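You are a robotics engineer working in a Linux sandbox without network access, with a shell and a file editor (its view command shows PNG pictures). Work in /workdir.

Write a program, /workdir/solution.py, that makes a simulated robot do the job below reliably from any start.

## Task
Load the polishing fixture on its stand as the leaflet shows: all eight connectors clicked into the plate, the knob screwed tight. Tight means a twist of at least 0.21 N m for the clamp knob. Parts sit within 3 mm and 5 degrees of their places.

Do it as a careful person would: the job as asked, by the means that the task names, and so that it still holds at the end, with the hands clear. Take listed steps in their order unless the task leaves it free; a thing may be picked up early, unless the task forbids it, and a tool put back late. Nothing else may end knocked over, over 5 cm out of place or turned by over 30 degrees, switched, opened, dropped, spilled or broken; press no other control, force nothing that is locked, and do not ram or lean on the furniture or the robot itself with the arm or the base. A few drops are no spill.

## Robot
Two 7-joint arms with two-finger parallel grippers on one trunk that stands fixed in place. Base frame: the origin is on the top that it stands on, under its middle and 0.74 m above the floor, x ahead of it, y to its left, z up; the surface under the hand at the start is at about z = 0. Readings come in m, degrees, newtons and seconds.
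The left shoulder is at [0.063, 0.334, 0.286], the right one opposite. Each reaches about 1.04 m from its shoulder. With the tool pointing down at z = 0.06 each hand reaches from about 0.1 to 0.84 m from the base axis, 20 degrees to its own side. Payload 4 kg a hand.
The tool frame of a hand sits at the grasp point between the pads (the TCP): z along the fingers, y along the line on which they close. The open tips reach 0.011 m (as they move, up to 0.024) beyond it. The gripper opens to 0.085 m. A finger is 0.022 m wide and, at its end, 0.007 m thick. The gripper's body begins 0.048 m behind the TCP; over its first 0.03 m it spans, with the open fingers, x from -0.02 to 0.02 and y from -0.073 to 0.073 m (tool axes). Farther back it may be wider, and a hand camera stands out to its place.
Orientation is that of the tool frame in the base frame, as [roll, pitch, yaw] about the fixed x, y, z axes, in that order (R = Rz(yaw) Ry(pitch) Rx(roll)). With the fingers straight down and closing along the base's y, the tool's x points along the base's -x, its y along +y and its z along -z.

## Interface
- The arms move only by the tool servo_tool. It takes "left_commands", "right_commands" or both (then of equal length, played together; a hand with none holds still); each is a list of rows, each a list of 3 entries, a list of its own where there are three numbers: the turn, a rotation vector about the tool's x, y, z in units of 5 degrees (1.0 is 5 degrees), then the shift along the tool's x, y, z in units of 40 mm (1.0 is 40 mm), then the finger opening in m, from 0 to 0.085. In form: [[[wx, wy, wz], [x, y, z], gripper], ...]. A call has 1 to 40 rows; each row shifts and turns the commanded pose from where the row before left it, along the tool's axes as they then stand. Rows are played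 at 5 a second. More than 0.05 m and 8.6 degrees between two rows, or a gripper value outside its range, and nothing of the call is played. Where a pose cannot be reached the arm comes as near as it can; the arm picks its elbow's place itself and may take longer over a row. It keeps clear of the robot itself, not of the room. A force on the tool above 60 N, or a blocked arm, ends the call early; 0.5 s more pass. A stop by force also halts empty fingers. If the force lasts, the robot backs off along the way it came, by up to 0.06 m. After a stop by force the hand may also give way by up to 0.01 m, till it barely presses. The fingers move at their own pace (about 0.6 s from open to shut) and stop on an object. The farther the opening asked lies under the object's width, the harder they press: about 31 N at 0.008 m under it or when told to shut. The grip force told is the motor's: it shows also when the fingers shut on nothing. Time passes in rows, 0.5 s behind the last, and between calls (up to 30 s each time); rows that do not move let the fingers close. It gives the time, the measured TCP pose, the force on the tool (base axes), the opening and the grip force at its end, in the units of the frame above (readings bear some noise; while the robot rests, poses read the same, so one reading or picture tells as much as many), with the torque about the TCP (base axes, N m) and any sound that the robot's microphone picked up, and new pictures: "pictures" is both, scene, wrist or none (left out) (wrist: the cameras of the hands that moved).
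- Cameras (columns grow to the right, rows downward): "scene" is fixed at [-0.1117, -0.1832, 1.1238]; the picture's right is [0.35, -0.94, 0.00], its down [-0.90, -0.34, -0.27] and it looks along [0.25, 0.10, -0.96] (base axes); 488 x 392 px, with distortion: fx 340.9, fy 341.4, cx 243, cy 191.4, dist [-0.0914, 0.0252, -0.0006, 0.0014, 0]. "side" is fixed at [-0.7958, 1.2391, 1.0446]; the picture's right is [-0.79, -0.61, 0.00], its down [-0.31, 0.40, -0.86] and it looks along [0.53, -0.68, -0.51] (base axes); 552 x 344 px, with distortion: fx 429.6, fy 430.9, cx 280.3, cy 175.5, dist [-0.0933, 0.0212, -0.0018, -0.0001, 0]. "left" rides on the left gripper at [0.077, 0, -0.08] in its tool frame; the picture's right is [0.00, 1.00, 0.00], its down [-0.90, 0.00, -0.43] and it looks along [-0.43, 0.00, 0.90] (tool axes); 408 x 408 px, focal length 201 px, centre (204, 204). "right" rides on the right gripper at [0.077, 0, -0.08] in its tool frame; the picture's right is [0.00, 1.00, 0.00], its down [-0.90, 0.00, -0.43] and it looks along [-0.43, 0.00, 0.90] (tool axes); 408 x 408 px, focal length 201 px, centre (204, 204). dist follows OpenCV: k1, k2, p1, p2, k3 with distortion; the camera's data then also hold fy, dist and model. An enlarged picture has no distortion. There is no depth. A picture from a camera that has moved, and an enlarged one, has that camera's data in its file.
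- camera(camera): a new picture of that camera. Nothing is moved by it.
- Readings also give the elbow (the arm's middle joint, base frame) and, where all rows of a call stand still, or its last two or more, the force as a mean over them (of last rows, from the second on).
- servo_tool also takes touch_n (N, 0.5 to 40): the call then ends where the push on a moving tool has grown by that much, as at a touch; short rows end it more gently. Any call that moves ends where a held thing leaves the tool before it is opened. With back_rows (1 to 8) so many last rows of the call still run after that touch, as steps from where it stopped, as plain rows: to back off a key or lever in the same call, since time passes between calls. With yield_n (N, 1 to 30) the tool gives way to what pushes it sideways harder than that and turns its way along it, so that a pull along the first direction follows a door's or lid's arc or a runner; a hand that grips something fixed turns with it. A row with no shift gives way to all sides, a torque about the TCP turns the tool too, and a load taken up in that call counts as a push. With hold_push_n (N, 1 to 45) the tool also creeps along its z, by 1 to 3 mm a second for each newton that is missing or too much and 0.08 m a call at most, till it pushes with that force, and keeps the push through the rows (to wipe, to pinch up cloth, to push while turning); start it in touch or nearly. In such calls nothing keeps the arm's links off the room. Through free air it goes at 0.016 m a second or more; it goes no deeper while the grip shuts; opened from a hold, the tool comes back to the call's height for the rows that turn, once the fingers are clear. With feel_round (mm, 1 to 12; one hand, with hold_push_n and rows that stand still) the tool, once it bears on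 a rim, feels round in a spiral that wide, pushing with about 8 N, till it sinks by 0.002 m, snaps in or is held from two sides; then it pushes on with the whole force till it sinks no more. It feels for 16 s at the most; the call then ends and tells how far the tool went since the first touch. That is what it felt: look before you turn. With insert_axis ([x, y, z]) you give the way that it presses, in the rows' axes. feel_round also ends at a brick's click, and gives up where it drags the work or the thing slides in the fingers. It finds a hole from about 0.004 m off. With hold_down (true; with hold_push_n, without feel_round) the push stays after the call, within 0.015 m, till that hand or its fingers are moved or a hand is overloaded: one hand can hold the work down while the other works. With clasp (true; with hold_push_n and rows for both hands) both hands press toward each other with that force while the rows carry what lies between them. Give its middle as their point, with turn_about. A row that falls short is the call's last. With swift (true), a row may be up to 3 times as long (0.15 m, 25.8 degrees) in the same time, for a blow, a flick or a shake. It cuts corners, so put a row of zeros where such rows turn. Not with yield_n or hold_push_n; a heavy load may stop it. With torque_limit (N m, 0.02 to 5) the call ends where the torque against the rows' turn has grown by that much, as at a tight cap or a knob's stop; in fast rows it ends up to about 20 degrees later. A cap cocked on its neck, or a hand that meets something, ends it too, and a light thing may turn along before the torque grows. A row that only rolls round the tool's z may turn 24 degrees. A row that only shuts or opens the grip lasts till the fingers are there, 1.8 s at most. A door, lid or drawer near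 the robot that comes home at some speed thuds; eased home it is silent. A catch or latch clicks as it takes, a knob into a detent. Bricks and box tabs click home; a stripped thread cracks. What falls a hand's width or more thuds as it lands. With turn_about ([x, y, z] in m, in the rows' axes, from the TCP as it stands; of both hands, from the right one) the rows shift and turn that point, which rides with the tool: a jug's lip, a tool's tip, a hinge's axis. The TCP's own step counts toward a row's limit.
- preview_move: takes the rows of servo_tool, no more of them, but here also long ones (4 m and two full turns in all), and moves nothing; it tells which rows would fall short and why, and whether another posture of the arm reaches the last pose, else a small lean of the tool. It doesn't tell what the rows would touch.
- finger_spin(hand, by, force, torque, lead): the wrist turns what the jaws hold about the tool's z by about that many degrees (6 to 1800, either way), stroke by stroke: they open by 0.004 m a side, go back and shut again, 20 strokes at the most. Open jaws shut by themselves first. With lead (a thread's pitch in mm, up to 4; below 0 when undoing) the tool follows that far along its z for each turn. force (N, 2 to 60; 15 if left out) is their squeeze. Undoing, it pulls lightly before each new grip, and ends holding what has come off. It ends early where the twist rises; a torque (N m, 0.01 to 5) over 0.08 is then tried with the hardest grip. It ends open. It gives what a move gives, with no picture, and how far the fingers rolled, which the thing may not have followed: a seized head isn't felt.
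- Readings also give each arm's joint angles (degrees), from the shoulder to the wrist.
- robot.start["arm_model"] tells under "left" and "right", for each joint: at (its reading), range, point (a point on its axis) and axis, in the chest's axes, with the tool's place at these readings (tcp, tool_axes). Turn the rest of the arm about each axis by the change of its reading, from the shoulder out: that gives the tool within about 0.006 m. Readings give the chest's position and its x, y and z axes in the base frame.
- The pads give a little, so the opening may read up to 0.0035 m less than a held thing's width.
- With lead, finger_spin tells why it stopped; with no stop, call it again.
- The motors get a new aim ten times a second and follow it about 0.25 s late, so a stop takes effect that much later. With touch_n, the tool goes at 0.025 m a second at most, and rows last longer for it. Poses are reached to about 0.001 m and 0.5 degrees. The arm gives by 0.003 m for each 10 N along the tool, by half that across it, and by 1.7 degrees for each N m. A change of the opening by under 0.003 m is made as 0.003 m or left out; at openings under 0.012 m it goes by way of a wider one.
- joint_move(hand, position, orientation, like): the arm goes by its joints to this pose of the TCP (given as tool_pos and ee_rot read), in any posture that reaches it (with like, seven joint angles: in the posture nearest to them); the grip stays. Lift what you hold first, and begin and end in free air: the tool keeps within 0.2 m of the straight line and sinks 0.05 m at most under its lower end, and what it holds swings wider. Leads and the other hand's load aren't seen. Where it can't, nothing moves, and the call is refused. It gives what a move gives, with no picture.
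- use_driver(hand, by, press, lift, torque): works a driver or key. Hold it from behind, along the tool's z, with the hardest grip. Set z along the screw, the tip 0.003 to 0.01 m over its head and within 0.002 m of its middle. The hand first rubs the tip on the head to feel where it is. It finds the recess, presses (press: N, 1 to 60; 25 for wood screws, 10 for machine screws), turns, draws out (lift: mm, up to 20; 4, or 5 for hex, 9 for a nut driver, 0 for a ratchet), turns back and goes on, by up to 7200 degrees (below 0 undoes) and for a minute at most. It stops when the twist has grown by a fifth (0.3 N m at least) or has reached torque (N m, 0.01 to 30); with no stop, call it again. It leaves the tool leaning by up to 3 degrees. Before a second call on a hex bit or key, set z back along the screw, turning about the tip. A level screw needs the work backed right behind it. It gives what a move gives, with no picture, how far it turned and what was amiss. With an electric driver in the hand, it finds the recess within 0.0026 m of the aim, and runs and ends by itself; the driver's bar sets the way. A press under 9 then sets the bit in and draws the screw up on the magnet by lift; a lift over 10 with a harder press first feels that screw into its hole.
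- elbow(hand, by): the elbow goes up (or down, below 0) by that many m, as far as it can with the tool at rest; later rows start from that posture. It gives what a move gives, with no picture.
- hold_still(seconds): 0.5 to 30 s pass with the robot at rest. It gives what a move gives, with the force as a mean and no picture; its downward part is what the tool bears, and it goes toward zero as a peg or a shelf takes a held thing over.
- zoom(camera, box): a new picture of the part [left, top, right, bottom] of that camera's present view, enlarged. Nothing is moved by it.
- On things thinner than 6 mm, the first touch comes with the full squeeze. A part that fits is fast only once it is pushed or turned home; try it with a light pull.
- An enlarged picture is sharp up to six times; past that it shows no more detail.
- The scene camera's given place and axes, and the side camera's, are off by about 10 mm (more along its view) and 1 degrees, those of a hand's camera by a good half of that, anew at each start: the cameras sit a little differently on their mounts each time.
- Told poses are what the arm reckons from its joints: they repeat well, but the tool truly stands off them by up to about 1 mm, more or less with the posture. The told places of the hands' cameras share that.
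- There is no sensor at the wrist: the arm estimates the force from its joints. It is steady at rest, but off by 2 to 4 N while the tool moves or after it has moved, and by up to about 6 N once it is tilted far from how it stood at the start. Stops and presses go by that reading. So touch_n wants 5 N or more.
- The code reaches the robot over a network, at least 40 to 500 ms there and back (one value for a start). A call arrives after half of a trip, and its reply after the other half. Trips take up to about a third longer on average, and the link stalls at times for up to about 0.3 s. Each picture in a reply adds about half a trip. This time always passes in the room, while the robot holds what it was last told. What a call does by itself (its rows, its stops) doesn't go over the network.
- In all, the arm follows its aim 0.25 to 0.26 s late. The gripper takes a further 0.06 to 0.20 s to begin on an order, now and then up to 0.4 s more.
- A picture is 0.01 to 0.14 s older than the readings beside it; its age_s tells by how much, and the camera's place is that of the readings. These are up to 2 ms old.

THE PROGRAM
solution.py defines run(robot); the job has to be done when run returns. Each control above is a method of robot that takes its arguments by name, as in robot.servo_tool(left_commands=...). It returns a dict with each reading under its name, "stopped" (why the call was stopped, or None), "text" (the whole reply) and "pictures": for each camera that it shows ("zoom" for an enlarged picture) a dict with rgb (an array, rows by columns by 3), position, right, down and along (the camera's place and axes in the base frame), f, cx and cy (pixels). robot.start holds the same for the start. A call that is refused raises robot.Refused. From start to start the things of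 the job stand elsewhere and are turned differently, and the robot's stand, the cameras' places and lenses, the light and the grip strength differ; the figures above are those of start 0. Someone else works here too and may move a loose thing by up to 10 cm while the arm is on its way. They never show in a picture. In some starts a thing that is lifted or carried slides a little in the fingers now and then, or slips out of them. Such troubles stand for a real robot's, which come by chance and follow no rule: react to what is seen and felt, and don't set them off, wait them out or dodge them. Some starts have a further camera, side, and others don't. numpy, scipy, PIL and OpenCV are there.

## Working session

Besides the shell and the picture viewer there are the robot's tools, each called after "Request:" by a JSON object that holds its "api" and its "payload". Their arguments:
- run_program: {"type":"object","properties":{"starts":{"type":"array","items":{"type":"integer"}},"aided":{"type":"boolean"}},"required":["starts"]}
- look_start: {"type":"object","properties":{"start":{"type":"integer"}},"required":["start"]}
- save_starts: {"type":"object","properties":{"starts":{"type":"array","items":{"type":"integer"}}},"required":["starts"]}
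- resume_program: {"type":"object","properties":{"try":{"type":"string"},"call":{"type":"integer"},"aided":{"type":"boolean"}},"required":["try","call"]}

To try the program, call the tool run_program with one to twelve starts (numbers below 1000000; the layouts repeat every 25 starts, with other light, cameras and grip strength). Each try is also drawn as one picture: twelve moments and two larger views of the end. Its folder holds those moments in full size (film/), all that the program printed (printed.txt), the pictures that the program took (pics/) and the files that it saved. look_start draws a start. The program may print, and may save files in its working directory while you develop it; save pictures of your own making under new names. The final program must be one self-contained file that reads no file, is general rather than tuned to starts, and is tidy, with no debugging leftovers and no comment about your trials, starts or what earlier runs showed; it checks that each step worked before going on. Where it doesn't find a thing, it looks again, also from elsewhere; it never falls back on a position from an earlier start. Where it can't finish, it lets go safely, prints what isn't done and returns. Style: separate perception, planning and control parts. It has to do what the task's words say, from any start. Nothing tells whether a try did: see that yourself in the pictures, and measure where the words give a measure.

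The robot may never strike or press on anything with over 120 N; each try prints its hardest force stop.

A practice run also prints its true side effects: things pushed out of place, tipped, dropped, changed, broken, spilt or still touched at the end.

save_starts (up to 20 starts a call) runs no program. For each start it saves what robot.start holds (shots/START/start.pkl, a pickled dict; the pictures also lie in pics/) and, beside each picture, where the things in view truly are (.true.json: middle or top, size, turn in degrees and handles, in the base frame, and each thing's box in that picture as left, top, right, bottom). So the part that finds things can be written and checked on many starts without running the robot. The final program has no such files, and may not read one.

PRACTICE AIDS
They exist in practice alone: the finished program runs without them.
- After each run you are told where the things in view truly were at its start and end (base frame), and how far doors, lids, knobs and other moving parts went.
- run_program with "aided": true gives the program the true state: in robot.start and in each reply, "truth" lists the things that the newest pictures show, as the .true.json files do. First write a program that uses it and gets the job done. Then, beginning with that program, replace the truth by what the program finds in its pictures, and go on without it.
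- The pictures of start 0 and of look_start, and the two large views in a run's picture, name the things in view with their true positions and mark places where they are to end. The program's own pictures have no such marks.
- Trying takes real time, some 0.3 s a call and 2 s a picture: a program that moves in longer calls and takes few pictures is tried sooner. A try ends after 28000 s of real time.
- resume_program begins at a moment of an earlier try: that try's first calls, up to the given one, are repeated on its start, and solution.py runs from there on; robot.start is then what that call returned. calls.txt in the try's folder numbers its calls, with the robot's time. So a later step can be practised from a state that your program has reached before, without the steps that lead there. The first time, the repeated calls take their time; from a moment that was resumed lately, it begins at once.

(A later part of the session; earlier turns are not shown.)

```bash
cd /workdir && grep -E "DROP|TRUTH|FORCED|silh|PICK|PLACE|PRINT" runs/033_start6/debug.txt | cut -c1-200 | head -120
```

```text
[19 t0] PICK polishing plate right (15, 0) c0 [130.42 155.93   0.23]
[29 t35] PLACE polishing plate right (15, 0) c0 [254.95   0.15  29.44] 
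[39 t46] PICK connector right (0, 0) c5 [ 232.23 -130.5     7.96]
[48 t57] PLACE connector right (0, 0) c4 [272.47 -45.18  34.31] 
[62 t72] PICK connector right (0, -15) c0 [ 236.03 -171.94    8.  ]
[72 t84] DROP [ 212.51 -161.24  145.12]
[74 t86] TRUTH [([0.201, -0.179, 0.004], -165.0, 90)]
[75 t88] PRINT Setback: the connector slipped out.
[83 t91]   silh#40,37 mid[ 200.61 -180.21    4.5 ] lean90 dir105 s0.97/1.00
[83 t91] PICK connector right (-65, -10, -2.5) c12 [ 207.55 -206.82    4.5 ]
[96 t118] PRINT Setback: the fingers didn't close on the connector.
[96 t118] PICK connector right (90, -15) c1 [ 240.78 -214.32    7.92]
[107 t140] DROP [ 215.97 -210.71  145.6 ]
[109 t143] TRUTH [([0.201, -0.179, 0.004], -166.0, 90), ([0.184, -0.232, 0.004], 91.0, 90)]
[110 t144] PRINT Setback: the connector slipped out.
[118 t148]   silh#52,49 mid[ 205.67 -229.45   26.41] lean4 dir88 s0.49/0.75
[122 t151]   silh#55,49 mid[ 183.51 -230.81    4.5 ] lean90 dir-179 s0.68/0.90
[122 t151]   silh#55,52 mid[ 187.16 -231.05    9.35] lean91 dir-179 s0.69/0.85
[122 t151] FORCED True
[122 t151] PICK connector left (0, 8, 180) c1 [ 214.65 -230.45    9.89]
[137 t184] PRINT Setback: the fingers didn't close on the connector.
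[137 t184] PICK connector left (-95, 22, 0) c0 [ 214.65 -230.45    9.89]
[148 t203] PLACE connector left (-95, 22, 0) c0 [ 361.65 -150.45    4.  ] STAGE
[158 t214] PICK connector left (-35, 3, 0) c0 [ 360.03 -150.68    4.  ]
[170 t233] PLACE connector left (-35, 3, 0) c1 [ 160.03 -270.68    0.  ] STAGE
[181 t249] PICK connector left (20, -7, 0) c5 [ 207.64 -205.93    4.5 ]
[193 t268] PRINT Setback: the fingers didn't close on the connector.
[193 t268] PICK connector left (20, -7, 180) c6 [ 209.31 -205.48    4.5 ]
[207 t295] PRINT Setback: the fingers didn't close on the connector.
[207 t295] PICK connector left (20, -7, 180) c6 [ 209.31 -205.48    4.5 ]
[212 t309] PRINT Setback: the connector isn't seen in its place.
[220 t314]   silh#84,81 mid[ 193.08 -169.34    4.5 ] lean90 dir108 s0.52/1.00
[224 t317]   silh#87,81 mid[ 192.67 -169.08    4.5 ] lean90 dir108 s0.55/0.98
[228 t321]   silh#90,81 mid[ 192.92 -169.86    4.5 ] lean90 dir107 s0.25/0.50
[228 t321]   silh#90,84 mid[ 193.05 -169.25    4.5 ] lean90 dir107 s0.29/0.50
[228 t321]   silh#90,87 mid[ 192.55 -169.      4.5 ] lean90 dir108 s0.35/0.50
[235 t338]   silh#94,84 mid[ 192.9  -168.73    4.5 ] lean90 dir108 s0.75/1.00
[235 t338]   silh#94,87 mid[ 192.68 -168.83    4.5 ] lean90 dir108 s0.83/1.00
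[235 t338]   silh#94,90 mid[ 192.69 -168.82    4.5 ] lean90 dir108 s0.48/0.50
[235 t338] PRINT EXP too many setbacks in a row
[235 t338] TRUTH [([0.193, -0.169, 0.004], -163.0, 90), ([0.161, -0.271, 0.028], 90.0, 0)]
[235 t338] PICK connector left (90, 0) c0 [ 245.32 -255.74    7.7 ]
[245 t357] DROP [ 215.11 -254.01  145.  ]
[247 t360] TRUTH [([0.193, -0.169, 0.004], -163.0, 90), ([0.161, -0.271, 0.028], 90.0, 0), ([0.219, -0.291, 0.005], 96.0, 90)]
[248 t362] PRINT Setback: the connector slipped out.
[256 t366]   silh#103,100 mid[  20.04 -448.92   27.5 ] lean0 dir0 s0.00/0.00
[260 t368]   silh#106,100 mid[ 219.33 -291.18    4.5 ] lean90 dir-84 s0.99/1.00
[260 t368]   silh#106,103 mid[ 216.54 -280.92   27.5 ] lean0 dir0 s0.00/0.00
[260 t368] FORCED True
[260 t368] PICK connector left (0, 8, 180) c2 [ 216.45 -263.83    4.5 ]
[271 t385] PLACE connector left (0, 8, 180) c0 [ 336.45 -216.83    4.  ] STAGE
[281 t396] PICK connector right (52, 3, 0) c2 [ 335.54 -217.14    4.  ]
[295 t420] PLACE connector right (52, 3, 0) c2 [ 355.54 -157.14    0.  ] STAGE
[306 t436] PICK connector right (0, 0) c1 [ 355.68 -155.89    0.  ]
[315 t452] PLACE connector right (0, 0) c3 [272.92  43.54  33.46] 
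[329 t484] PRINT Setback: no grasp brings the connector on.
[329 t484] PRINT Setback: no grasp brings the connector on.
[329 t484] PRINT Setback: no grasp brings the connector on.
[329 t484] PRINT Setback: no grasp brings the connector on.
[329 t484] PRINT Setback: no grasp brings the connector on.
[329 t484] PRINT Setback: no grasp brings the connector on.
[329 t484] PRINT Setback: no grasp brings the connector on.
[329 t484] PRINT Setback: no grasp brings the connector on.
[329 t484] PRINT Setback: no grasp brings the connector on.
[329 t484] PRINT EXP too many setbacks in a row
[329 t484] TRUTH [([0.193, -0.169, 0.004], -163.0, 90), ([0.161, -0.271, 0.028], 90.0, 0)]
[329 t484] PICK connector right (0, 0) c5 [162.51 -85.6    8.04]
[338 t521] PLACE connector right (0, 0) c4 [235.43 -45.13  34.02] 
[353 t536] PICK connector right (90, 0) c3 [160.24 -47.3    7.73]
[362 t551] PLACE connector right (90, 0) c3 [210.88  19.54  33.83] 
[377 t567] PICK connector right (0, -15) c0 [ 159.76 -131.13    7.81]
[386 t582] PLACE connector right (0, -15) c1 [237.42  44.88  34.19] 
[402 t600] PICK connector left (90, 0) c0 [ 159.65 -173.5     7.81]
[415 t625] DROP [ 133.33 -168.57  144.46]
[417 t628] TRUTH [([0.119, -0.213, 0.004], -169.0, 90), ([0.193, -0.169, 0.004], -163.0, 90), ([0.161, -0.271, 0.028], 90.0, 0)]
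[418 t630] PRINT Setback: the connector slipped out.
[426 t633]   silh#151,148 mid[ 119.79 -213.12    4.5 ] lean90 dir-79 s0.70/0.73
[426 t633] FORCED True
[426 t633] PICK connector right (-120, 40, -2.5) c4 [ 114.47 -186.14    4.5 ]
[440 t665] PLACE connector right (-120, 40, -2.5) c0 [  73.56 -127.05    4.  ] STAGE
[450 t676] PICK connector right (-120, 3, 0) c0 [  74.68 -127.02    4.  ]
[461 t692] PLACE connector right (-120, 3, 0) c0 [181.68 132.98   4.  ] STAGE
[471 t704] PICK connector right (62, 3, 0) c0 [180.87 132.72   4.  ]
[483 t724] PLACE connector right (62, 3, 0) c0 [ 60.87 192.72   0.  ] STAGE
[494 t739] PICK connector right (90, 15) c0 [ 60.93 192.49   0.  ]
[504 t752] PLACE connector right (90, 15) c1 [209.89 -17.31  34.06] 
```

```bash
cd /workdir && grep -E "DROP|TRUTH|FORCED|silh|PICK|PLACE|PRINT" runs/033_start9/debug.txt | cut -c1-200 | head -100
```

```text
[20 t0] PICK polishing plate right (60, 0) c0 [134.42 160.44   0.39]
[30 t41] PLACE polishing plate right (60, 0) c0 [255.01   0.16  30.33] 
[40 t55] PICK connector right (0, 0) c2 [ 344.95 -206.42    7.64]
[49 t68] PLACE connector right (0, 0) c4 [275.3   43.74  33.9 ] 
[64 t98] PICK connector right (0, 0) c3 [ 350.39 -247.26    7.5 ]
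[73 t113] PLACE connector right (0, 0) c4 [274.68 -44.9   33.42] 
[88 t142] PICK connector right (90, 0) c4 [ 330.11 -123.22    7.69]
[98 t158] DROP [ 339.64 -100.76  144.88]
[100 t161] TRUTH [([0.366, -0.079, 0.005], 24.0, 90)]
[101 t163] PRINT Setback: the connector slipped out.
[109 t167]   silh#47,44 mid[366.33 -80.29   4.5 ] lean90 dir24 s0.97/0.98
[109 t167] FORCED True
[109 t167] PICK connector left (-120, 22, -2.5) c0 [341.23 -91.51   4.5 ]
[122 t199] PLACE connector left (-120, 22, -2.5) c0 [202.14 129.4    4.  ] STAGE
[132 t211] PICK connector left (-35, 3, 0) c0 [202.82 129.72   4.  ]
[144 t234] PLACE connector left (-35, 3, 0) c1 [322.82 169.72   0.  ] STAGE
[145 t234] PRINT Setback: a joint move was refused: it found no way there; nothing moved.
[145 t234] PLACE connector left (-35, 3, 0) c6 [141.86 109.22   0.  ] STAGE
[146 t234] PRINT Setback: a joint move was refused: it found no way there; nothing moved.
[146 t234] PLACE connector left (-35, 3, 0) c4 [301.86 249.22   0.  ] STAGE
[159 t264] PICK connector left (90, 0) c0 [ 336.66 -164.33    7.48]
[171 t287] DROP [ 329.58 -139.27  144.79]
[173 t290] TRUTH [([0.302, 0.248, 0.028], -90.0, 0)]
[174 t292] PRINT Setback: the connector slipped out.
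[182 t297]   silh#68,65 mid[ 327.47 -139.88   32.22] lean0 dir-163 s0.76/1.00
[182 t297] PICK connector left (90, 0) c0 [ 327.57 -139.84    4.72]
[191 t311] PLACE connector left (90, 0) c3 [301.03 -19.02  33.47] 
[219 t348] PRINT EXP a connector doesn't click
[219 t348] TRUTH [([0.302, 0.248, 0.028], -90.0, 0), ([0.275, -0.019, 0.046], -95.0, 96)]
[219 t348] PICK connector left (90, -15) c0 [302.34 249.13   0.  ]
[228 t364] PLACE connector left (90, -15) c0 [300.12 157.61   0.  ] STAGE
[238 t376] PICK connector right (90, 30) c0 [300.23 158.71   0.  ]
[250 t400] PLACE connector right (90, 30) c4 [300.12  17.61  33.7 ] 
[263 t417] PICK connector right (0, -15) c0 [ 194.66 -187.65    8.24]
[272 t436] PLACE connector right (0, -15) c1 [237.79  43.51  33.2 ] 
[286 t454] PICK connector left (90, 0) c0 [ 213.56 -150.78    7.88]
[298 t479] PLACE connector left (90, 0) c3 [211.63 -18.98  33.86] 
[312 t498] PICK connector left (0, 0) c0 [ 175.8  -225.51    7.69]
[322 t515] DROP [ 202.54 -211.12  144.6 ]
[324 t518] TRUTH [([0.273, -0.019, 0.046], -94.0, 95)]
[325 t520] PRINT Setback: the connector slipped out.
[333 t524]   silh#106,103 mid[ 203.63 -214.63   33.77] lean1 dir-111 s0.62/0.77
[333 t524] PICK connector left (90, 0) c0 [ 203.81 -214.15    6.27]
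[342 t541] PLACE connector left (90, 0) c4 [210.63  17.46  33.17] 
[357 t560] PICK connector left (0, -15) c0 [ 157.39 -263.7     7.8 ]
[366 t575] PLACE connector left (0, -15) c1 [236.86 -44.77  33.23] 
```

```bash
cd /workdir && awk '/^\[182 /,/^\[220 /' runs/033_start9/debug.txt | cut -c1-220; cat src/c_parts.py
```

```text
[182 t297]   silh#68,65 mid[ 327.47 -139.88   32.22] lean0 dir-163 s0.76/1.00
[182 t297] PICK connector left (90, 0) c0 [ 327.57 -139.84    4.72]
[183 t301]   joint l  [ 326.7 -140.1  186. ] F[-1.1 -0.5  1.8] g16.8 dq0 q[ 60.  37.  -2.  77.   1.  66. -79.]   
[185 t301]   fit#70 connector [ 327.86 -140.44    4.72] d[ 0.29 -0.6   0.  ] y103.3 s0.50/1.00
[187 t304]   servo l  [ 327.9 -140.2   94.2] F[ 0.6 -0.9  1.5] g16.8   
[188 t304]   fit#71 connector [ 327.73 -140.52    4.72] d[-0.14 -0.07  0.  ] y101.9 s0.51/1.00
[189 t307]   servo l {'touch_n': 9} [ 328.2 -140.2   45.8] F[-0.1  0.   0.8] g16.8   
[190 t309]   servo l  [ 328.2 -140.2   45.9] F[ 0.  -0.1  1. ] g8.8   
[191 t311]   servo l  [ 327.7 -140.5  186.3] F[-1.4  0.   1.6] g8.8   
[191 t311] PLACE connector left (90, 0) c3 [301.03 -19.02  33.47] 
[192 t313]   joint l  [300.6 -19.2 186.1] F[-0.8 -0.7 -0.3] g8.8 dq1 q[ 54.  23.  -1. 102.   0.  55. -56.]   
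[193 t313]   held#72 connector d[-0.25  0.14  0.  ] r[ 0.06  0.   -0.01] s0.58/0.42 at [299.61 -19.48 144.93]
[193 t313]   fit#72 polishing plate [255.32  -0.27  30.86] d[-1.34  0.43  0.86] y89.7 s0.95/0.73
[195 t316]   servo l  [300.6 -18.6  98.6] F[-0.3 -0.4  0. ] g8.8   
[196 t316]   held#73 connector d[0.08 0.03 0.  ] r[ 0.05  0.   -0.02] s0.52/0.41 at [299.68 -18.91  57.43]
[196 t316]   fit#73 polishing plate [255.65  -0.48  30.7 ] d[ 0.33 -0.2   0.7 ] y89.6 s0.94/0.41
[197 t318]   servo l  [300.8 -19.   91.3] F[-0.2  0.4  0.7] g8.8   
[198 t320]   servo l {'touch_n': 8} [300.7 -19.2  81.9] F[-1.3  1.6  0.3] g8.8 TOUCH  
[199 t322]   servo l  [300.5 -19.   81.9] F[-1.  -0.9 14.1] g8.8   
[200 t323]   servo l  [300.4 -19.   81.8] F[-0.8 -0.2 19.8] g8.8   
[201 t324]   servo l  [299.6 -19.1  80.9] F[-1.8  0.  21.1] g8.8   
[202 t325]   servo l  [298.6 -19.   80.4] F[-1.4 -1.8 24. ] g8.8   
[203 t326]   servo l  [298.5 -18.7  80.2] F[-2.2 -1.2 29.4] g8.8   
[204 t328]   servo l  [301.5 -19.5  80.6] F[-1.   0.2  1.1] g8.8   
[205 t329]   servo l  [301.6 -19.6  80.6] F[-0.7  0.2  1. ] g16.8   
[206 t330]   servo l  [301.6 -19.3  81.9] F[-0.7 -0.1 -0.3] g16.8   
[207 t332]   servo l  [301.5 -19.2  81.9] F[-0.9 -0.1 -0.3] g0.0   
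[208 t334]   servo l  [298.3 -16.6  76. ] F[0.  0.1 4.7] g0.0   
[209 t335]   servo l  [301.  -19.1  75.7] F[-1.4  0.   1.2] g0.0   
[210 t336]   servo l  [301.  -19.2  76. ] F[-0.7  0.8  0.7] g16.8   
[211 t337]   servo l  [301.  -18.9  81.8] F[-0.5 -0.1  0.7] g16.8   
[212 t338]   servo l  [301.3 -19.4  82. ] F[-0.2 -0.5  0.2] g0.0   
[213 t340]   servo l  [299.9 -16.5  75.9] F[-0.8  0.5  3.7] g0.0   
[214 t341]   servo l  [301.1 -19.4  75.8] F[-0.3 -0.2  0.4] g0.0   
[215 t342]   servo l  [300.9 -19.3  75.7] F[-0.7  0.9  1.1] g16.8   
[216 t343]   servo l  [301.  -19.4  82.2] F[-0.6  0.7  0.1] g16.8   
[217 t345]   servo l  [300.9 -19.4  82.2] F[-0.5  0.8  0.2] g0.0   
[218 t346]   servo l  [300.9 -19.4  82.2] F[-0.5  0.7  0.1] g16.8   
[219 t348]   servo l  [301.2 -19.  187.1] F[ 0.  -0.6  0.9] g16.8   
[219 t348] PRINT EXP a connector doesn't click
[219 t348] TRUTH [([0.302, 0.248, 0.028], -90.0, 0), ([0.275, -0.019, 0.046], -95.0, 96)]
[219 t348] PICK connector left (90, -15) c0 [302.34 249.13   0.  ]
[220 t354]   joint l  [302.7 249.  187.3] F[-1.4  1.2  0.6] g16.8 dq2 q[ 18.  13.   6. 118.  -5.  63. -10.]   


SOCKET_SPOTS = np.array([48 * heading(22.5 + 45 * k) for k in range(8)])
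SLOT_SPOTS = np.array([(42 * (k - 1.5), 0, 0) for k in range(4)])


def slab_edge(length, width, height, chamfer, count, contrast):
    return block_edge((0, 0, chamfer), length, width, height - 2 * chamfer, count, contrast)


def pedestal_edge(height, distance):
    return polygon_edge((0, 0, height), [(11.25 + 22.5 * k, distance, 7.2) for k in range(16)], 2, -1)


def ring_outline(radius):
    return Outline(circle_edge((0, 0, 13.8), radius - 0.1, 48), circle_edge((0, 0, 14), 6.7, 20, 1, -1),
                   circle_edge((0, 0, 14), 6.7, 20, 0, 1))


STAND_OUTLINE = Outline(slab_edge(160, 110, 8, 2, 18, 1), pedestal_edge(30, 36.3), pedestal_edge(29, 37.3))
PLATE_OUTLINE = Outline(circle_edge((0, 0, 10), 64.92, 80, 0, -1), circle_edge((0, 0, 10), 64.92, 40, 0, 1),
                        *[block_edge(spot + 10 * UP, 15.22, 14.2, 3, 4, 1) for spot in SOCKET_SPOTS],
                        *[circle_edge((side * 26, 0, 10), 4.58, 12) for side in (-1, 1)])
GUIDE_OUTLINE = Outline(circle_edge((0, 0, 4), 62, 80, 0, -1), circle_edge((0, 0, 0), 62, 80, 0, 1),
                        *[circle_edge(spot + 4 * UP, 5.25, 12, 1) for spot in SOCKET_SPOTS])
HOLDER_OUTLINE = Outline(slab_edge(170, 44, 8, 1.5, 10, 0),
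                         *[rectangle_edge(spot + 17 * UP, 16.78, 15.8, 4, -1) for spot in SLOT_SPOTS])
KNOB_OUTLINE = Outline(circle_edge((0, 0, 14), 15.5, 60, 1, -1), circle_edge((0, 0, 6), 15.85, 60, 1, 1))
KNOB_CAP_OUTLINE = Outline(circle_edge((0, 0, 17.4), 12.3, 40), circle_edge((0, 0, 16.2), 13.52, 40),
                           circle_edge((0, 0, 6), 15.85, 30, 1, 1))


def open_fingers_outline(gap):
    """The edges of both open fingertips that the hand's own camera sees, in the tool frame."""
    half = gap / 2 / MM
    pieces = []
    for side in (-1, 1):
        def at(x, out, z):
            return x, side * (half + out), z
        pieces += [line_edge(at(-10.73, 0, -24), at(-10.73, 0, 4), (-1, 0, 0), 20, 1),
                   line_edge(at(-5.5, 0, 11.32), at(5.5, 0, 11.32), (0, 0, 1), 10, 1),
                   line_edge(at(11.24, 1.53, -24.5), at(11.24, 1.5, 3), (0, side, 0), 20, 1),
                   line_edge(at(11.24, 6.57, -24.5), at(11.24, 6.53, -3), (0, side, 0), 16, -1),
                   line_edge(at(11.24, 2, -26), at(11.24, 5.5, -26), (0, 0, 1), 8),
                   line_edge(at(9.7, 1.5, 10), at(9.7, 5.5, 10), (0, 0, 1), 8),
                   line_edge(at(6.5, 14.17, -22), at(6.5, 14.15, -12), (0, side, 0), 8, 1)]
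    return Outline(*pieces)


def edge_support(view, channel, outline, poses, reach):
    """For each pose, how well a channel of the picture changes across the outline, reach pixels to either side."""
    grey = cv2.GaussianBlur(channel, None, reach / 2)
    turns = poses[:, :3, :3].transpose(0, 2, 1)
    points, normals = outline.points @ turns + poses[:, None, :3, 3], outline.normals @ turns
    pixels = view.project(points)
    across = unit(view.project(points + 1e-4 * outline.tangents @ turns) - pixels)[..., ::-1] * (1, -1)
    across *= np.sign(np.sum(across * (view.project(points + 1e-4 * normals) - pixels), axis=-1, keepdims=True)) * reach
    step = sample(grey, pixels + across) - sample(grey, pixels - across)
    step = np.where(outline.contrast == 0, np.abs(step), outline.contrast * step)
    visible = view.shows(pixels) & (outline.facing * np.sum((view.eye - points) * normals, axis=-1) >= 0)
    return np.mean(np.tanh(step / 0.3) * visible, axis=1)


def find_mount(views):
    """Where the camera truly sits on the hand, from enlarged views of the open fingers."""
    outline, tool = open_fingers_outline(views[0].gap), views[0].tool
    for view in views:
        view.free[:] = 1
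    across, along = np.arange(-10, 11) * 1.5 * MM, np.arange(-15, 16) * 2 * MM
    fits = []
    for depths in np.array_split(along, 10):
        shifts = np.array(list(itertools.product(across, across, depths))) @ views[0].pose[:3, :3].T
        poses = np.array([shifted(tool, shift) for shift in shifts])
        start = poses[np.argmax(sum(edge_support(view, view.brightness(), outline, poses, 5) for view in views))]
        fits.append(fit_outline(views, outline, start, (5, 5, 5, 0.7, 0.7, 0.7), (8, 6, 4, 3, 2, 2), tool[:3, :3]))
    best = max(fits, key=lambda fit: fit.score * fit.seen)
    return inverse(best.pose) @ views[0].pose, best.score


def board_outline():
    foot, top, side = np.array(LEAFLET_FOOT), np.array(LEAFLET_TOP), np.array([210.0, 0, 0])
    up = unit(top - foot)
    sides = [line_edge(foot + sign * side + 10 * up, top + sign * side - 10 * up, (sign, 0, 0), 20) for sign in (-1, 1)]
    return Outline(line_edge(foot - 0.95 * side, foot + 0.95 * side, -up, 30),
                   line_edge(top - 0.95 * side, top + 0.95 * side, up, 20), *sides)


LEAFLET_FOOT, LEAFLET_TOP = (0, -96.5, 2), (0, 54.5, 265)


@dataclass(frozen=True, eq=False)
class Kind:
    """What a kind of part looks like.

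    size is its length, width and height in mm, and it repeats after period degrees. A round part's
    profile lists radii and heights that enclose it. Its edges stray from its outline by rough mm.
    Shifted lengthwise by one of its echoes, it looks much the same.
    """
    name: str
    size: tuple
    period: float
    outline: Outline
    profile: tuple = ()
    rough: float = 0.3
    echoes: tuple = ()

    @property
    def is_round(self):
        return bool(self.profile)

    @property
    def radius(self):
        return (self.size[0] if self.is_round else np.hypot(*self.size[:2])) / 2 * MM

    def covers(self, point):
        """Whether a point, given in the part's frame, lies over its footprint."""
        if self.is_round:
            return np.hypot(*point[:2]) < self.radius
        return np.all(np.abs(point[:2]) < np.multiply(self.size[:2], MM / 2))

    def hull(self, grow=0.0):
        """Points that enclose the part, with grow mm to spare."""
        if self.is_round:
            return np.vstack([ring_points(radius + grow, height) for radius, height in self.profile]) * MM
        length, width, height = np.add(self.size, (2 * grow, 2 * grow, grow))
        return box_corners((-length / 2, -width / 2, -grow), (length / 2, width / 2, height)) * MM


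STAND = Kind("stand", (160, 110, 40), 180, STAND_OUTLINE)
HOLDER = Kind("connector holder", (170, 44, 17), 180, HOLDER_OUTLINE, echoes=(-42, 42))
PLATE = Kind("polishing plate", (130, 130, 95), 180, PLATE_OUTLINE, ((65, 0), (65, 13), (6, 95)))
GUIDE = Kind("boot guide", (124, 124, 28.5), 45, GUIDE_OUTLINE, ((62, 0), (62, 4), (15, 28.5)))
LARGE_RING = Kind("large ring weight", (56, 56, 14), 0, ring_outline(28), ((28, 0), (28, 14)))
SMALL_RING = Kind("small ring weight", (42, 42, 14), 0, ring_outline(21), ((21, 0), (21, 14)))
KNOB = Kind("clamp knob", (32, 32, 18), 0, KNOB_OUTLINE, ((16, 0), (16, 18)), 0.5)
CONNECTOR = Kind("connector", (9, 8, 55), 180, None)
LEAFLET = Kind("leaflet", (420, 193, 265), 360, board_outline())
```

```bash
cd /workdir && cat src/d2_conn.py; grep -E "DROP|TRUTH|FORCED|silh|PICK|PLACE|PRINT" runs/033_start13/debug.txt | cut -c1-160 | head -100
```

```text
CONNECTOR_BODY = np.vstack([box_corners((-2.6, -2.1, 0), (2.6, 2.1, 1)), box_corners((-3.8, -3.3, 24), (3.8, 3.3, 25)),
                            box_corners((-4.5, -3.5, 1.9), (4.5, 3.5, 24.3)), box_corners((-4, -4, 1.9), (4, 4, 24.3))])
CONNECTOR_BOOT = np.vstack([ring_points(4.0, 26), ring_points(3.9, 34), ring_points(1.8, 55)])


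def connector_outline(view, pose):
    """The silhouette of a connector's body and boot tip as this view sees it."""
    eye = apply(inverse(pose), view.eye) / MM

    def pixels(points):
        return view.project(apply(pose, points * MM)).astype(np.float32)

    rows = []
    for piece, other in ((CONNECTOR_BODY, CONNECTOR_BOOT), (CONNECTOR_BOOT, CONNECTOR_BODY)):
        corners, cover = piece[cv2.convexHull(pixels(piece), returnPoints=False)[:, 0]], cv2.convexHull(pixels(other))
        for start, end in zip(corners, np.roll(corners, 1, axis=0)):
            count = round(np.linalg.norm(end - start) / (1.8 if abs(end[2] - start[2]) > 5 else 0.7))
            if count and (piece is CONNECTOR_BODY or start[2] == end[2] == 55):
                normal, inset = unit(np.cross(end - start, eye - start)), (end - start) / count / 2
                normal *= np.sign(normal @ (start - piece.mean(axis=0)))
                edge = line_edge(start + inset, end - inset, normal, count)
                rows += [row for row, pixel in zip(edge, pixels(edge[:, :3]))
                         if cv2.pointPolygonTest(cover, tuple(map(float, pixel)), True) < -2]
    return Outline(*rows)


def shows_connector(view, pose):
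    """Whether the view is blue along a connector at this pose; None if it can't see there."""
    pixels = view.project(apply(pose, np.outer(np.linspace(14, 42, 15), UP) * MM))
    pixels = pixels[view.shows(pixels)]
    return bool(sample(view.is_blue(), pixels[None]).mean() > 0.4) if len(pixels) > 5 else None


def bluest_spot(view, near, reach):
    """The point of the table, within reach of a pose, that looks bluest in the view."""
    steps = np.arange(-reach, reach, 1.5 * MM)
    points = np.stack(np.broadcast_arrays(near[0, 3] + steps, near[1, 3] + steps[:, None], 0.0), axis=-1)
    pixels = view.project(points)
    blue = cv2.GaussianBlur(sample(view.is_blue(), pixels) * view.shows(pixels), None, 6)
    return points[np.unravel_index(blue.argmax(), blue.shape)]


def fit_silhouette(views, near):
    """Fit a connector near a point to how far the blue in each view reaches in every direction.

    It is more likely to stand or lie on the mat than to rest on something else.
    """
    bearings, corners = ring_points(1.0, 0, 24)[:, :2].T, np.vstack([CONNECTOR_BODY[8:], CONNECTOR_BOOT]) * MM
    blues = [np.argwhere(ndimage.binary_opening(view.is_blue() * view.free, iterations=2))[:, ::-1] for view in views]
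    if min(map(len, blues)) < 100:
        return Fit(frame(near), 0.0, 0.0)
    reaches = [np.max(pixels @ bearings, axis=0) + 0.5 for pixels in blues]

    def posed(values):
        shift, yaw, lean = values[:3] * MM, *values[3:]
        return upright(*near + shift, yaw) @ frame(turn=turning((0, -lean, 0))) @ frame(-20 * MM * UP)

    def compare(values):
        """By how many mm the connector would reach too far, and where that can be seen."""
        misses, shown = [], []
        for view, reach in zip(views, reaches):
            pixels = view.project(apply(posed(values), corners))
            misses += [(np.max(pixels @ bearings, axis=0) - reach) / view.pixels_per_mm(near)]
            shown += [view.shows(pixels[np.argmax(pixels @ bearings, axis=0)])]
        return np.concatenate(misses), np.concatenate(shown)

    def weighed(values):
        misses, shown = compare(values)
        return misses * np.where(shown | (misses < 0), 1, 0.05)

    def refined(values, free):
        for scale in (5, 0.4):
            found = least_squares(lambda change: weighed(values + free * change), np.zeros(5),
                                  loss="cauchy", f_scale=scale, max_nfev=30)
            values = values + free * found.x
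        return values

    def rated(values, doubt):
        misses, shown = compare(values)
        return Fit(posed(values), np.mean(shown / (1 + (misses / 0.8) ** 4)) - doubt, shown.mean())

    starts = [(0, 0, 20, 0, 0), (0, 0, 20, 45, 0), *[(0, 0, 4, yaw, 90) for yaw in range(0, 360, 60)]]
    resting = [refined(np.array(start), np.array([1, 1, 0, 1, 0])) for start in starts]
    fits = [rated(values, 0) for values in resting] + [rated(refined(values, 1), 0.12) for values in resting]
    best = max(fits, key=lambda fit: fit.score)
    return replace(best, pose=shifted(best.pose, max(-apply(best.pose, corners)[:, 2].min(), 0) * UP))


def slid_poses(tool, pose, step):
    """The poses of a held part that has slid sideways and down (mm) and swung between the pads, and those amounts."""
    pads = frame(apply(tool, (0, 0, 0.018)), np.column_stack([np.cross(UP, tool[:3, 1]), tool[:3, 1], -UP]))
    ranges = np.arange(-6, 6.1, step), np.arange(-8, 16.1, step), np.arange(-10, 10.1, step) * 3
    slides = np.stack(np.meshgrid(*ranges), axis=-1).reshape(-1, 3)
    moves = np.tile(np.eye(4), (len(slides), 1, 1))
    moves[:, :3, :3], moves[:, [0, 2], 3] = rotations(np.eye(3)[1], slides[:, 2]), slides[:, :2] * MM
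    return pads @ moves @ np.linalg.inv(pads) @ pose, slides


def fit_between_pads(view, outline, pose, reach, twist, loose):
    """One view hardly tells a part's depth, so its height and its swing are kept unless it is loose."""
    scale = view.pixels_per_mm(pose[:3, 3])
    windows = np.maximum(np.array([reach, 0.6 * reach, 0.7, 0.4, 0.3]) * scale, 2)
    axes = np.column_stack([unit(np.cross(UP, view.tool[:3, 1])), view.tool[:3, 1], UP])
    spread = (1.5, 0.8, 1.5 * loose, 1.0, 3 * loose, twist)
    return fit_outline([view], outline, pose, spread, windows, axes, max(0.7, 0.2 * scale))


def connector_support(view, poses):
    """For each pose, how well the blue between the fingers begins and ends where that connector would.

    Its body fills three lines side by side, which a connector in the background doesn't. The top face of its boot
    is left out, because it may shine grey.
    """
    eye, step = apply(inverse(view.tool), view.eye), 0.05
    bearings = np.arange(15, 75, step)
    middle = np.outer(eye[2] + eye[0] / np.tan(np.radians(bearings)), UP)
    pixels = view.project(apply(view.tool, [middle + (0, y * MM, 0) for y in (0, -3.3, 3.3)]))
    blue = sample(view.is_blue(), pixels)
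    slope = ndimage.gaussian_filter1d(np.log(sample(view.image, pixels) + 15), 2, axis=1, order=1)
    edge = np.tanh(np.linalg.norm(slope, axis=2) / 0.06)
    edge = 0.4 * edge + 0.6 * ndimage.maximum_filter1d(edge, 15)
    local = inverse(view.tool) @ poses
    corners = np.vstack([CONNECTOR_BODY, CONNECTOR_BOOT[::4]]) * MM
    x, z = (local[:, axis, :3] @ corners.T + local[:, axis, 3:] - eye[axis] for axis in (0, 2))
    spans = np.clip((np.degrees(np.arctan2(-x, z)) - bearings[0]) / step, 15, len(bearings) - 16).astype(int)
    foot, face, tip = spans.min(axis=1), spans[:, -4:].min(axis=1) - 8, spans.max(axis=1)
    total, wide = np.cumsum(blue[0]), blue.min(axis=0)
    share = (total[face] - total[foot]) / np.maximum(face - foot, 20)
    at_foot = edge.max(axis=0)[foot] + 0.7 * (wide[foot + 14] - wide[foot - 14])
    at_tip = edge[0, tip] - 0.4 * blue[0, tip + 14]
    return 4 * share + at_foot + at_tip


STEADY, AT_KNOWN_HEIGHT, ANY_SLIDE = (1.5, 0, 0), (3, 0, 9), (6, 16, 30)


def fit_held_connector(view, pose, leeway):
    """leeway limits how far it may have slid sideways, slid down and swung. Seen end on, it doesn't show that.

    One that is held across the fingers isn't measured.
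    """
    if view.tool[:3, 2] @ pose[:3, 2] > -0.66:
        return Fit(pose, 0.0, 0.0)
    poses, slides = slid_poses(view.tool, pose, 0.5)
    unlikely = 0.15 * np.linalg.norm(slides / (1.5, 6, 10), axis=1)
    unlikely += 0.6 * (leeway is ANY_SLIDE) * np.any(np.abs(slides) > STEADY, axis=1)
    unlikely[np.any(np.abs(slides) > leeway, axis=1)] = np.inf
    end_on = unit(view.eye - pose[:3, 3]) @ pose[:3, 2] > np.cos(np.radians(12))
    start = pose if end_on else poses[np.argmax(connector_support(view, poses) - unlikely)]
    view = copy.copy(view)
    view.free = np.ones_like(view.free)
    pad = (-11, 36), (11, 36), (11, 2), (6, -0.5), (-11, 0)
    for side in (-1, 1):
        view.hide(apply(view.tool, [(x * MM, side * (view.gap / 2 + out * MM), finger_reach(view.gap) - back * MM)
                                    for x, back in pad for out in (-0.7, 7)]))
    return fit_between_pads(view, connector_outline(view, start), start, 1.2, 0.5, False)


def at_height(eye, pose, height):
    """The pose moved along the line of sight, which leaves it looking the same, until it has this height."""
    sight = pose[:3, 3] - eye
    return shifted(pose, sight * (height - pose[2, 3]) / sight[2])


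def has_slid(before, after):
    """Whether two measures of a held part differ by more than their scatter."""
    swing, shift = np.linalg.norm((after - before)[:3, 2:], axis=0)
    return shift > 1.6 * MM or swing > np.radians(2.8)


def fit_held(view, kind, pose, leeway=ANY_SLIDE):
    """Fit a part that was last seen at this pose in the fingers. A round one may also have rolled between the pads."""
    if kind is CONNECTOR:
        return fit_held_connector(view, pose, leeway)
    outline = KNOB_CAP_OUTLINE if kind is KNOB else kind.outline

    def bettered(fit, starts):
        others = [fit_between_pads(view, outline, start, 2.5, 2, True) for start in starts]
        return max([fit, *others], key=lambda one: one.score + 0.1 * (one is fit))

    steady, slid = (fit_between_pads(view, outline, pose, 2.5, 2, loose) for loose in (False, True))
    if slid.score < 0.7:
        poses = slid_poses(view.tool, pose, 2)[0]
        reach = max(1.5, 1.2 * view.pixels_per_mm(pose[:3, 3]))
        slid = bettered(slid, poses[np.argsort(-edge_support(view, view.brightness(), outline, poses, reach))[:8]])
    if slid.score < 0.7 and kind.period:
        slid = bettered(slid, [slid.pose @ upright(0, 0, 0, yaw) for yaw in range(-21, 22, 3)])
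    if has_slid(pose, slid.pose) and (slid.score > steady.score + 0.05 or has_slid(pose, steady.pose)):
        return slid
    return slid if slid.score > steady.score + 0.15 else steady
[39 t47] PICK polishing plate right (0, 0) c3 [250.71 317.4    0.44]
[48 t62] PLACE polishing plate right (0, 0) c0 [205.42  99.91  29.49] 
[58 t74] PICK connector right (0, 0) c1 [246.98 -40.68   8.11]
[68 t87] DROP [267.76 -60.94 146.  ]
[70 t89] TRUTH [([0.3, -0.036, 0.004], -98.0, 90)]
[71 t91] PRINT Setback: the connector slipped out.
[79 t94]   silh#45,42 mid[300.82 -36.49   4.5 ] lean90 dir-8 s0.98/1.00
[79 t94] FORCED False
[79 t94] PICK connector right (-70, 22, 0) c0 [273.57 -32.84   4.5 ]
[90 t112] PLACE connector right (-70, 22, 0) c0 [ 334.48 -213.75    4.  ] STAGE
[100 t123] PICK connector right (-35, 3, 0) c4 [ 333.31 -215.98    4.  ]
[111 t136] PLACE connector right (-35, 3, 0) c0 [ 453.31 -335.98    0.  ] STAGE
[122 t152] PICK connector right (0, 0) c1 [269.98 -75.28   8.8 ]
[131 t164] PLACE connector right (0, 0) c4 [223.64  55.86  34.79] 
[147 t182] PICK connector right (90, 0) c0 [ 455.11 -337.09    0.  ]
[157 t196] PLACE connector right (90, 0) c4 [250.04  82.3   34.58] 
[172 t213] PICK connector right (0, 0) c2 [ 316.32 -145.49    8.31]
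[181 t224] PLACE connector right (0, 0) c5 [224.14 144.71  34.8 ] 
[195 t257] PICK connector right (90, 0) c2 [ 293.36 -110.43    8.68]
[204 t273] PLACE connector right (90, 0) c4 [250.1  117.98  34.25] 
[218 t290] PICK connector right (90, 0) c3 [95.56 51.35  8.2 ]
[227 t301] PLACE connector right (90, 0) c3 [160.15 117.96  34.5 ] 
[241 t315] PICK connector right (90, 0) c4 [106.63  11.91   8.31]
[251 t326] DROP [128.32   8.22 135.69]
[253 t328] TRUTH [([0.129, -0.004, 0.013], -165.0, 90), ([0.121, -0.034, 0.036], -73.0, 12)]
[254 t330] PRINT Setback: the connector slipped out.
[262 t333]   silh#96,93 mid[122.95  -2.67   4.5 ] lean90 dir25 s0.43/0.88
[266 t335]   silh#99,93 mid[123.44  -4.7    4.5 ] lean90 dir24 s0.35/1.00
[266 t335]   silh#99,96 mid[123.11  -3.91   4.5 ] lean90 dir22 s0.41/0.88
[270 t338]   silh#102,93 mid[123.55  -2.16   4.5 ] lean90 dir28 s0.34/0.85
[270 t338]   silh#102,96 mid[122.87  -2.51   4.5 ] lean90 dir25 s0.44/0.73
[270 t338]   silh#102,99 mid[135.3  -20.01  48.85] lean61 dir-125 s0.35/0.96
[276 t349]   silh#106,96 mid[113.34 -36.85  27.5 ] lean0 dir0 s0.00/0.00
[276 t349]   silh#106,99 mid[113.34 -36.85  27.5 ] lean0 dir0 s0.00/0.00
[276 t349]   silh#106,102 mid[113.34 -36.85  27.5 ] lean0 dir0 s0.00/0.00
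[280 t352]   silh#109,99 mid[129.75  -2.76  13.33] lean90 dir25 s0.50/0.85
[280 t352]   silh#109,102 mid[122.42  -0.05   4.5 ] lean90 dir23 s0.38/0.83
[280 t352]   silh#109,106 mid[110.34  -0.85  27.5 ] lean0 dir0 s0.00/0.00
[291 t369]   silh#115,102 mid[141.04 -11.16  24.75] lean120 dir60 s0.32/0.50
[291 t369]   silh#115,106 mid[122.34   6.65  27.5 ] lean0 dir0 s0.00/0.00
[291 t369]   silh#115,109 mid[129.37  -2.92  12.35] lean92 dir26 s0.44/0.60
[295 t373]   silh#118,106 mid[113.34  -9.85  27.5 ] lean0 dir0 s0.00/0.00
[295 t373]   silh#118,109 mid[130.45  -3.43  14.31] lean90 dir25 s0.47/0.85
[295 t373]   silh#118,115 mid[129.65  -3.72  12.71] lean90 dir25 s0.40/0.75
[317 t416] PRINT EXP the connector isn't found
[317 t416] TRUTH [([0.129, -0.004, 0.013], -165.0, 90), ([0.121, -0.034, 0.036], -73.0, 12)]
[317 t416] PICK connector right (0, 0) c4 [131.74 -68.2    8.29]
[327 t429] DROP [139.54 -78.81 145.75]
[329 t432] TRUTH [([0.129, -0.004, 0.013], -161.0, 90), ([0.121, -0.034, 0.036], -73.0, 12), ([0.147, -0.097, 0.013], -74.0, 72)]
[330 t433] PRINT Setback: the connector slipped out.
[338 t436]   silh#135,132 mid[ 140.09 -100.3     4.5 ] lean90 dir123 s0.17/0.50
[342 t439]   silh#138,132 mid[129.92  -4.01  12.47] lean89 dir26 s0.58/0.88
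[342 t439]   silh#138,135 mid[122.15   6.61  37.27] lean109 dir16 s0.28/0.44
[346 t442]   silh#141,132 mid[129.7   -4.13  14.69] lean91 dir25 s0.53/1.00
[346 t442]   silh#141,135 mid[127.61 -29.38   4.5 ] lean90 dir-48 s0.28/0.73
[346 t442]   silh#141,138 mid[130.74  -4.54  10.78] lean88 dir26 s0.58/0.88
[353 t456]   silh#145,135 mid[148.12 -96.36  13.14] lean72 dir106 s0.52/1.00
[353 t456]   silh#145,138 mid[135.44 -85.01  23.51] lean35 dir76 s0.35/0.62
[353 t456]   silh#145,141 mid[130.37 -80.4   23.02] lean38 dir80 s0.36/0.79
[357 t460]   silh#148,138 mid[129.89  -3.28  13.22] lean90 dir25 s0.52/0.75
[357 t460]   silh#148,141 mid[130.36  -4.14  13.3 ] lean91 dir25 s0.37/0.85
[357 t460]   silh#148,145 mid[122.26   1.12   4.5 ] lean90 dir24 s0.26/0.33
[368 t478]   silh#154,141 mid[130.15  -4.35  13.73] lean90 dir25 s0.40/0.75
[368 t478]   silh#154,145 mid[128.23   0.92   4.5 ] lean90 dir33 s0.17/0.25
[368 t478]   silh#154,148 mid[130.53  -4.44  14.29] lean96 dir31 s0.28/0.54
[372 t482]   silh#157,145 mid[147.47 -96.09  12.94] lean72 dir107 s0.75/1.00
[372 t482]   silh#157,148 mid[163.3  -77.11  53.03] lean59 dir97 s0.36/0.88
[372 t482]   silh#157,154 mid[169.35 -69.97  68.04] lean56 dir94 s0.35/1.00
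[372 t482] FORCED True
[372 t482] PICK connector right (20, -7, 0) c1 [ 154.94 -121.12    4.34]
[383 t502] PLACE connector right (20, -7, 0) c0 [ 354.94 -268.12    4.  ] STAGE
[393 t512] PICK connector right (62, 3, 0) c3 [ 354.32 -268.1     4.  ]
[404 t526] PLACE connector right (62, 3, 0) c1 [ 514.32 -268.1     0.  ] STAGE
[415 t542] PICK connector right (0, 0) c3 [119.44 -28.88   8.05]
[426 t558] DROP [ 98.51  -8.49 144.29]
[428 t561] TRUTH [([0.129, -0.003, 0.013], -157.0, 90), ([0.08, -0.015, 0.004], 1.0, 90), ([0.514, -0.269, 0.028], -89.0, 0)]
[429 t562] PRINT Setback: the connector slipped out.
[437 t565]   silh#178,175 mid[133.33  -7.15   4.5 ] lean90 dir-146 s0.32/1.00
[441 t568]   silh#181,175 mid[100.8   -3.67   4.5 ] lean90 dir146 s0.42/1.00
[441 t568]   silh#181,178 mid[101.45  -3.48   4.5 ] lean90 dir146 s0.35/0.88
[445 t572]   silh#184,175 mid[ 81.54 -36.71  27.5 ] lean0 dir0 s0.18/0.79
[445 t572]   silh#184,178 mid[ 83.9  -15.21   4.5 ] lean90 dir83 s0.38/1.00
[445 t572]   silh#184,181 mid[ 81.5  -36.68  27.5 ] lean0 dir0 s0.18/0.50
[452 t585]   silh#188,178 mid[ 80.85 -14.61   4.5 ] lean90 dir91 s0.50/0.77
[452 t585]   silh#188,181 mid[ 80.86 -14.63   4.5 ] lean90 dir91 s0.33/0.50
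[452 t585]   silh#188,184 mid[ 94.39 -23.54  18.37] lean55 dir44 s0.27/0.77
[456 t590]   silh#191,181 mid[ 82.36 -14.24   4.5 ] lean90 dir92 s0.43/0.75
[456 t590]   silh#191,184 mid[ 98.72 -22.44   4.5 ] lean90 dir-141 s0.30/1.00
[456 t590]   silh#191,188 mid[ 81.56 -13.97   4.5 ] lean90 dir89 s0.48/0.79
[467 t607]   silh#197,184 mid[127.1    2.81   4.5 ] lean90 dir28 s0.24/0.75
[467 t607]   silh#197,188 mid[ 80.86 -14.08   4.5 ] lean90 dir90 s0.37/0.62
[467 t607]   silh#197,191 mid[ 81.66 -14.15   4.5 ] lean90 dir90 s0.36/0.85
[471 t613]   silh#200,188 mid[ 80.49 -13.99   4.5 ] lean90 dir91 s0.55/0.77
[471 t613]   silh#200,191 mid[ 81.38 -14.03   4.5 ] lean90 dir93 s0.49/1.00
[471 t613]   silh#200,197 mid[ 80.52 -14.13   4.5 ] lean90 dir91 s0.45/0.85
[493 t658] PRINT EXP the connector isn't found
[493 t658] TRUTH [([0.129, -0.003, 0.013], -157.0, 90), ([0.08, -0.015, 0.004], 1.0, 90), ([0.514, -0.269, 0.028], -89.0, 0)]
[493 t658] PICK connector right (0, 0) c0 [ 98.48  -8.32 144.29]
[496 t663] PRINT Traceback (most recent call last):
```

```bash
cd /workdir && awk '/^\[83 /,/^\[96 .*PICK/' runs/033_start6/debug.txt | cut -c1-200; awk '/^\[122 .*PICK/,/^\[137 .*PICK/' runs/033_start6/debug.txt | cut -c1-200; awk '/^\[181 .*PICK/,/^\[212 .*PRINT/' runs/033_start6/debug.txt | cut -c1-200; grep WORLD runs/033_start6/debug.txt | cut -c1-600
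```

```text
[83 t91]   silh#40,37 mid[ 200.61 -180.21    4.5 ] lean90 dir105 s0.97/1.00
[83 t91] PICK connector right (-65, -10, -2.5) c12 [ 207.55 -206.82    4.5 ]
[84 t99]   joint r  [326.2 104.2 252.8] F[-3.2  0.   0.2] g16.8 dq2 q[ 47.  11.  -6. 122. -56.  12.  39.]   
[85 t105]   joint r  [ 202.9 -197.9  173.1] F[ 0.5  0.8 -1.1] g16.8 dq3 q[  60.   12.   -7.  129. -162.  -61.   25.]   
[87 t105]   fit#42 connector [ 207.39 -205.56    4.5 ] d[-0.16  1.26  0.  ] y-164.3 s0.46/1.00
[89 t108]   servo r  [ 202.7 -196.3   82. ] F[ 0.9  1.1 -0.2] g16.8   
[90 t108]   fit#43 connector [ 207.64 -205.93    4.5 ] d[ 0.26 -0.37 -0.  ] y-163.6 s0.54/1.00
[91 t111]   servo r {'touch_n': 9} [ 203.  -196.1   33.9] F[1.3 1.4 6.4] g16.8   
[92 t112]   servo r {'touch_n': 9} [ 203. -196.   34.] F[1.6 2.  2.6] g16.8 TOUCH  
[93 t113]   servo r  [ 202.8 -196.1   35.1] F[1.6 1.3 0. ] g16.8   
[94 t114]   servo r  [ 202.8 -196.2   35.1] F[1.5 1.3 0. ] g0.0   
[95 t116]   servo r  [ 202.8 -196.1   35.1] F[1.5 1.4 0. ] g16.8   
[96 t118]   servo r  [ 202.3 -196.3  173.2] F[ 1.3  0.2 -0.4] g16.8   
[96 t118] PRINT Setback: the fingers didn't close on the connector.
[96 t118] PICK connector right (90, -15) c1 [ 240.78 -214.32    7.92]
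[122 t151] PICK connector left (0, 8, 180) c1 [ 214.65 -230.45    9.89]
[123 t160]   joint r  [ 273.1 -633.4  447.7] F[1.8 0.8 0.2] g16.8 dq2 q[-53. -10.   2.  95.   0.  70.  -0.]   
[124 t164]   joint l  [541.6 304.2 364.3] F[-3.5 -0.1  1.3] g85.3 dq3 q[ 2. 12. -3. 84.  3. 68.  3.]   
[125 t168]   joint l  [ 338.1 -164.1  232.8] F[-1.8  0.1  0.3] g85.3 dq2 q[60. 34. -3. 74.  3. 66.  9.]   
[126 t170]   joint l  [ 186.3 -223.1  164.7] F[-1.8  2.3  1.2] g85.3 dq2 q[77. 42. -2. 72.  2. 66. 10.]   
[128 t170]   fit#57 connector [ 216.21 -230.64    9.89] d[ 1.57 -0.19 -0.  ] y-179.2 s0.39/1.00
[130 t172]   servo l  [ 186.8 -223.1   76.5] F[-3.1  0.9  1.2] g63.3   
[131 t172]   fit#58 connector [ 214.93 -231.13    9.89] d[ 0.28 -0.68 -0.  ] y-178.9 s0.27/1.00
[132 t175]   servo l {'touch_n': 9} [ 186.6 -223.2   29. ] F[-1.6  0.  -0.3] g63.3   
[133 t177]   servo l {'touch_n': 9} [ 186.5 -223.5   25.2] F[-3.6  1.6  4.9] g63.6   
[134 t178]   servo l  [ 186.4 -223.3   27.6] F[-2.6 -1.3  0.7] g63.3   
[135 t180]   servo l  [ 187.1 -224.4   31.7] F[-1.8 -0.7  6.7] g0.0   
[136 t182]   servo l  [ 187.1 -224.2   31.9] F[-1.  -0.3  1.8] g63.3   
[137 t184]   servo l  [ 187.1 -222.6  163.8] F[-2.1  0.7  0. ] g63.3   
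[137 t184] PRINT Setback: the fingers didn't close on the connector.
[137 t184] PICK connector left (-95, 22, 0) c0 [ 214.65 -230.45    9.89]
[181 t249] PICK connector left (20, -7, 0) c5 [ 207.64 -205.93    4.5 ]
[182 t254]   joint l  [ 201.2 -179.5  167.3] F[-2.6  1.3  1.2] g16.8 dq1 q[ 62.  40.  -3.  79. -19.  67. -68.]   
[184 t254]   fit#72 connector [ 208.79 -206.06    4.5 ] d[ 1.15 -0.13 -0.  ] y-92.0 s0.57/1.00
[186 t257]   servo l  [ 200.6 -179.1   75.9] F[-2.5  0.5  2.5] g63.3   
[187 t257]   fit#73 connector [ 209.31 -205.48    4.5 ] d[ 0.52  0.58 -0.  ] y-81.5 s0.61/1.00
[188 t260]   servo l {'touch_n': 9} [ 201.3 -178.7   26.5] F[-1.4  1.6 -0.5] g63.3   
[189 t262]   servo l {'touch_n': 9} [ 201.8 -179.    24.8] F[-0.9  1.2  0.9] g63.3 TOUCH  
[190 t262]   servo l  [ 201.4 -178.9   27.1] F[-1.7  0.8 -0.6] g63.3   
[191 t264]   servo l  [ 202.7 -180.5   31.2] F[-1.1  0.2  7.6] g25.2   
[192 t266]   servo l  [ 202.6 -180.2   31.1] F[-2.3  0.4  1.6] g63.6   
[193 t268]   servo l  [ 201.7 -178.8  167.4] F[-1.9  0.9  0.4] g63.6   
[193 t268] PRINT Setback: the fingers didn't close on the connector.
[193 t268] PICK connector left (20, -7, 180) c6 [ 209.31 -205.48    4.5 ]
[194 t274]   joint l  [ 462.4 -315.1  248.1] F[-2.9  2.4 -0.2] g63.6 dq2 q[ 64.  39.   2.  80.  39.  19. -67.]   
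[195 t278]   joint l  [ 305.9 -418.1  300.1] F[-2.2  1.5 -0.1] g63.6 dq1 q[ 64.  39.   2.  80. 100. -24. -69.]   
[196 t282]   joint l  [ 202.5 -178.8  167.4] F[-2.2  0.2  2.2] g63.6 dq3 q[ 67.  39.   7.  80. 154. -68. -64.]   
[198 t282]   fit#75 connector [ 210.06 -206.99    4.5 ] d[ 0.76 -1.51  0.  ] y-81.9 s0.15/1.00
[200 t284]   servo l  [ 201.6 -179.    75.7] F[-1.5  0.2  1.3] g63.6   
[201 t284]   fit#76 connector [ 209.27 -206.2     4.5 ] d[-0.04 -0.72  0.  ] y-71.9 s0.25/1.00
[202 t287]   servo l {'touch_n': 9} [ 201.1 -179.1   26.1] F[-2.6  0.2  1.4] g63.6   
[203 t289]   servo l {'touch_n': 9} [ 201.9 -179.7   23. ] F[-3.4  1.4  9.2] g64.0   
[204 t290]   servo l  [ 201.8 -179.2   25. ] F[-4.5  1.2 -0.1] g63.6   
[205 t291]   servo l  [ 203.7 -181.4   30.3] F[-1.6 -0.9  7.5] g25.2   
[206 t293]   servo l  [ 203.7 -181.2   30.2] F[-3.5  1.3 -1.5] g63.6   
[207 t295]   servo l  [ 201.9 -178.9  167. ] F[-4.6  0.1  0. ] g63.6   
[207 t295] PRINT Setback: the fingers didn't close on the connector.
[207 t295] PICK connector left (20, -7, 180) c6 [ 209.31 -205.48    4.5 ]
[208 t302]   joint l  [ 326.8 -421.6  305.8] F[-5.   2.7  0.2] g63.6 dq1 q[ 64.  39.   2.  80.  95. -20.  -4.]   
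[209 t306]   joint l  [ 461.1 -299.   234.7] F[-2.   2.1 -0.5] g63.6 dq1 q[63. 39. -0. 80. 37. 23. 54.]   
[210 t309]   joint l  [ 201.8 -178.8  167.4] F[-3.4  0.2  2. ] g63.6 dq3 q[ 63.  39.   1.  80. -22.  67. 112.]   
[212 t309]   fit#78 connector [ 210.67 -205.64    4.5 ] d[ 1.36 -0.16  0.  ] y-82.6 s0.19/1.00
[212 t309] PRINT Setback: the connector isn't seen in its place.
[19 t0] WORLD [('stand', [0.255, 0.0], 90), ('boot guide', [0.246, 0.357], 30), ('clamp knob', [0.361, 0.319], 0), ('connector holder', [0.239, -0.193], 96), ('large ring weight', [0.208, -0.377], 0), ('small ring weight', [0.363, -0.374], 0), ('connector holder', [0.163, -0.107], 92), ('polishing plate', [0.13, 0.156], 132), ('leaflet', [0.501, -0.012], -79), ('connector', [0.246, -0.256], 96), ('connector', [0.241, -0.214], 96), ('connector', [0.237, -0.172], 96), ('connector', [0.232, -0.131], 96), ('connector', [0.165, -0.17], 92), ('connector', [0.164, -0.128], 92), ('connector', [0.163, 
```

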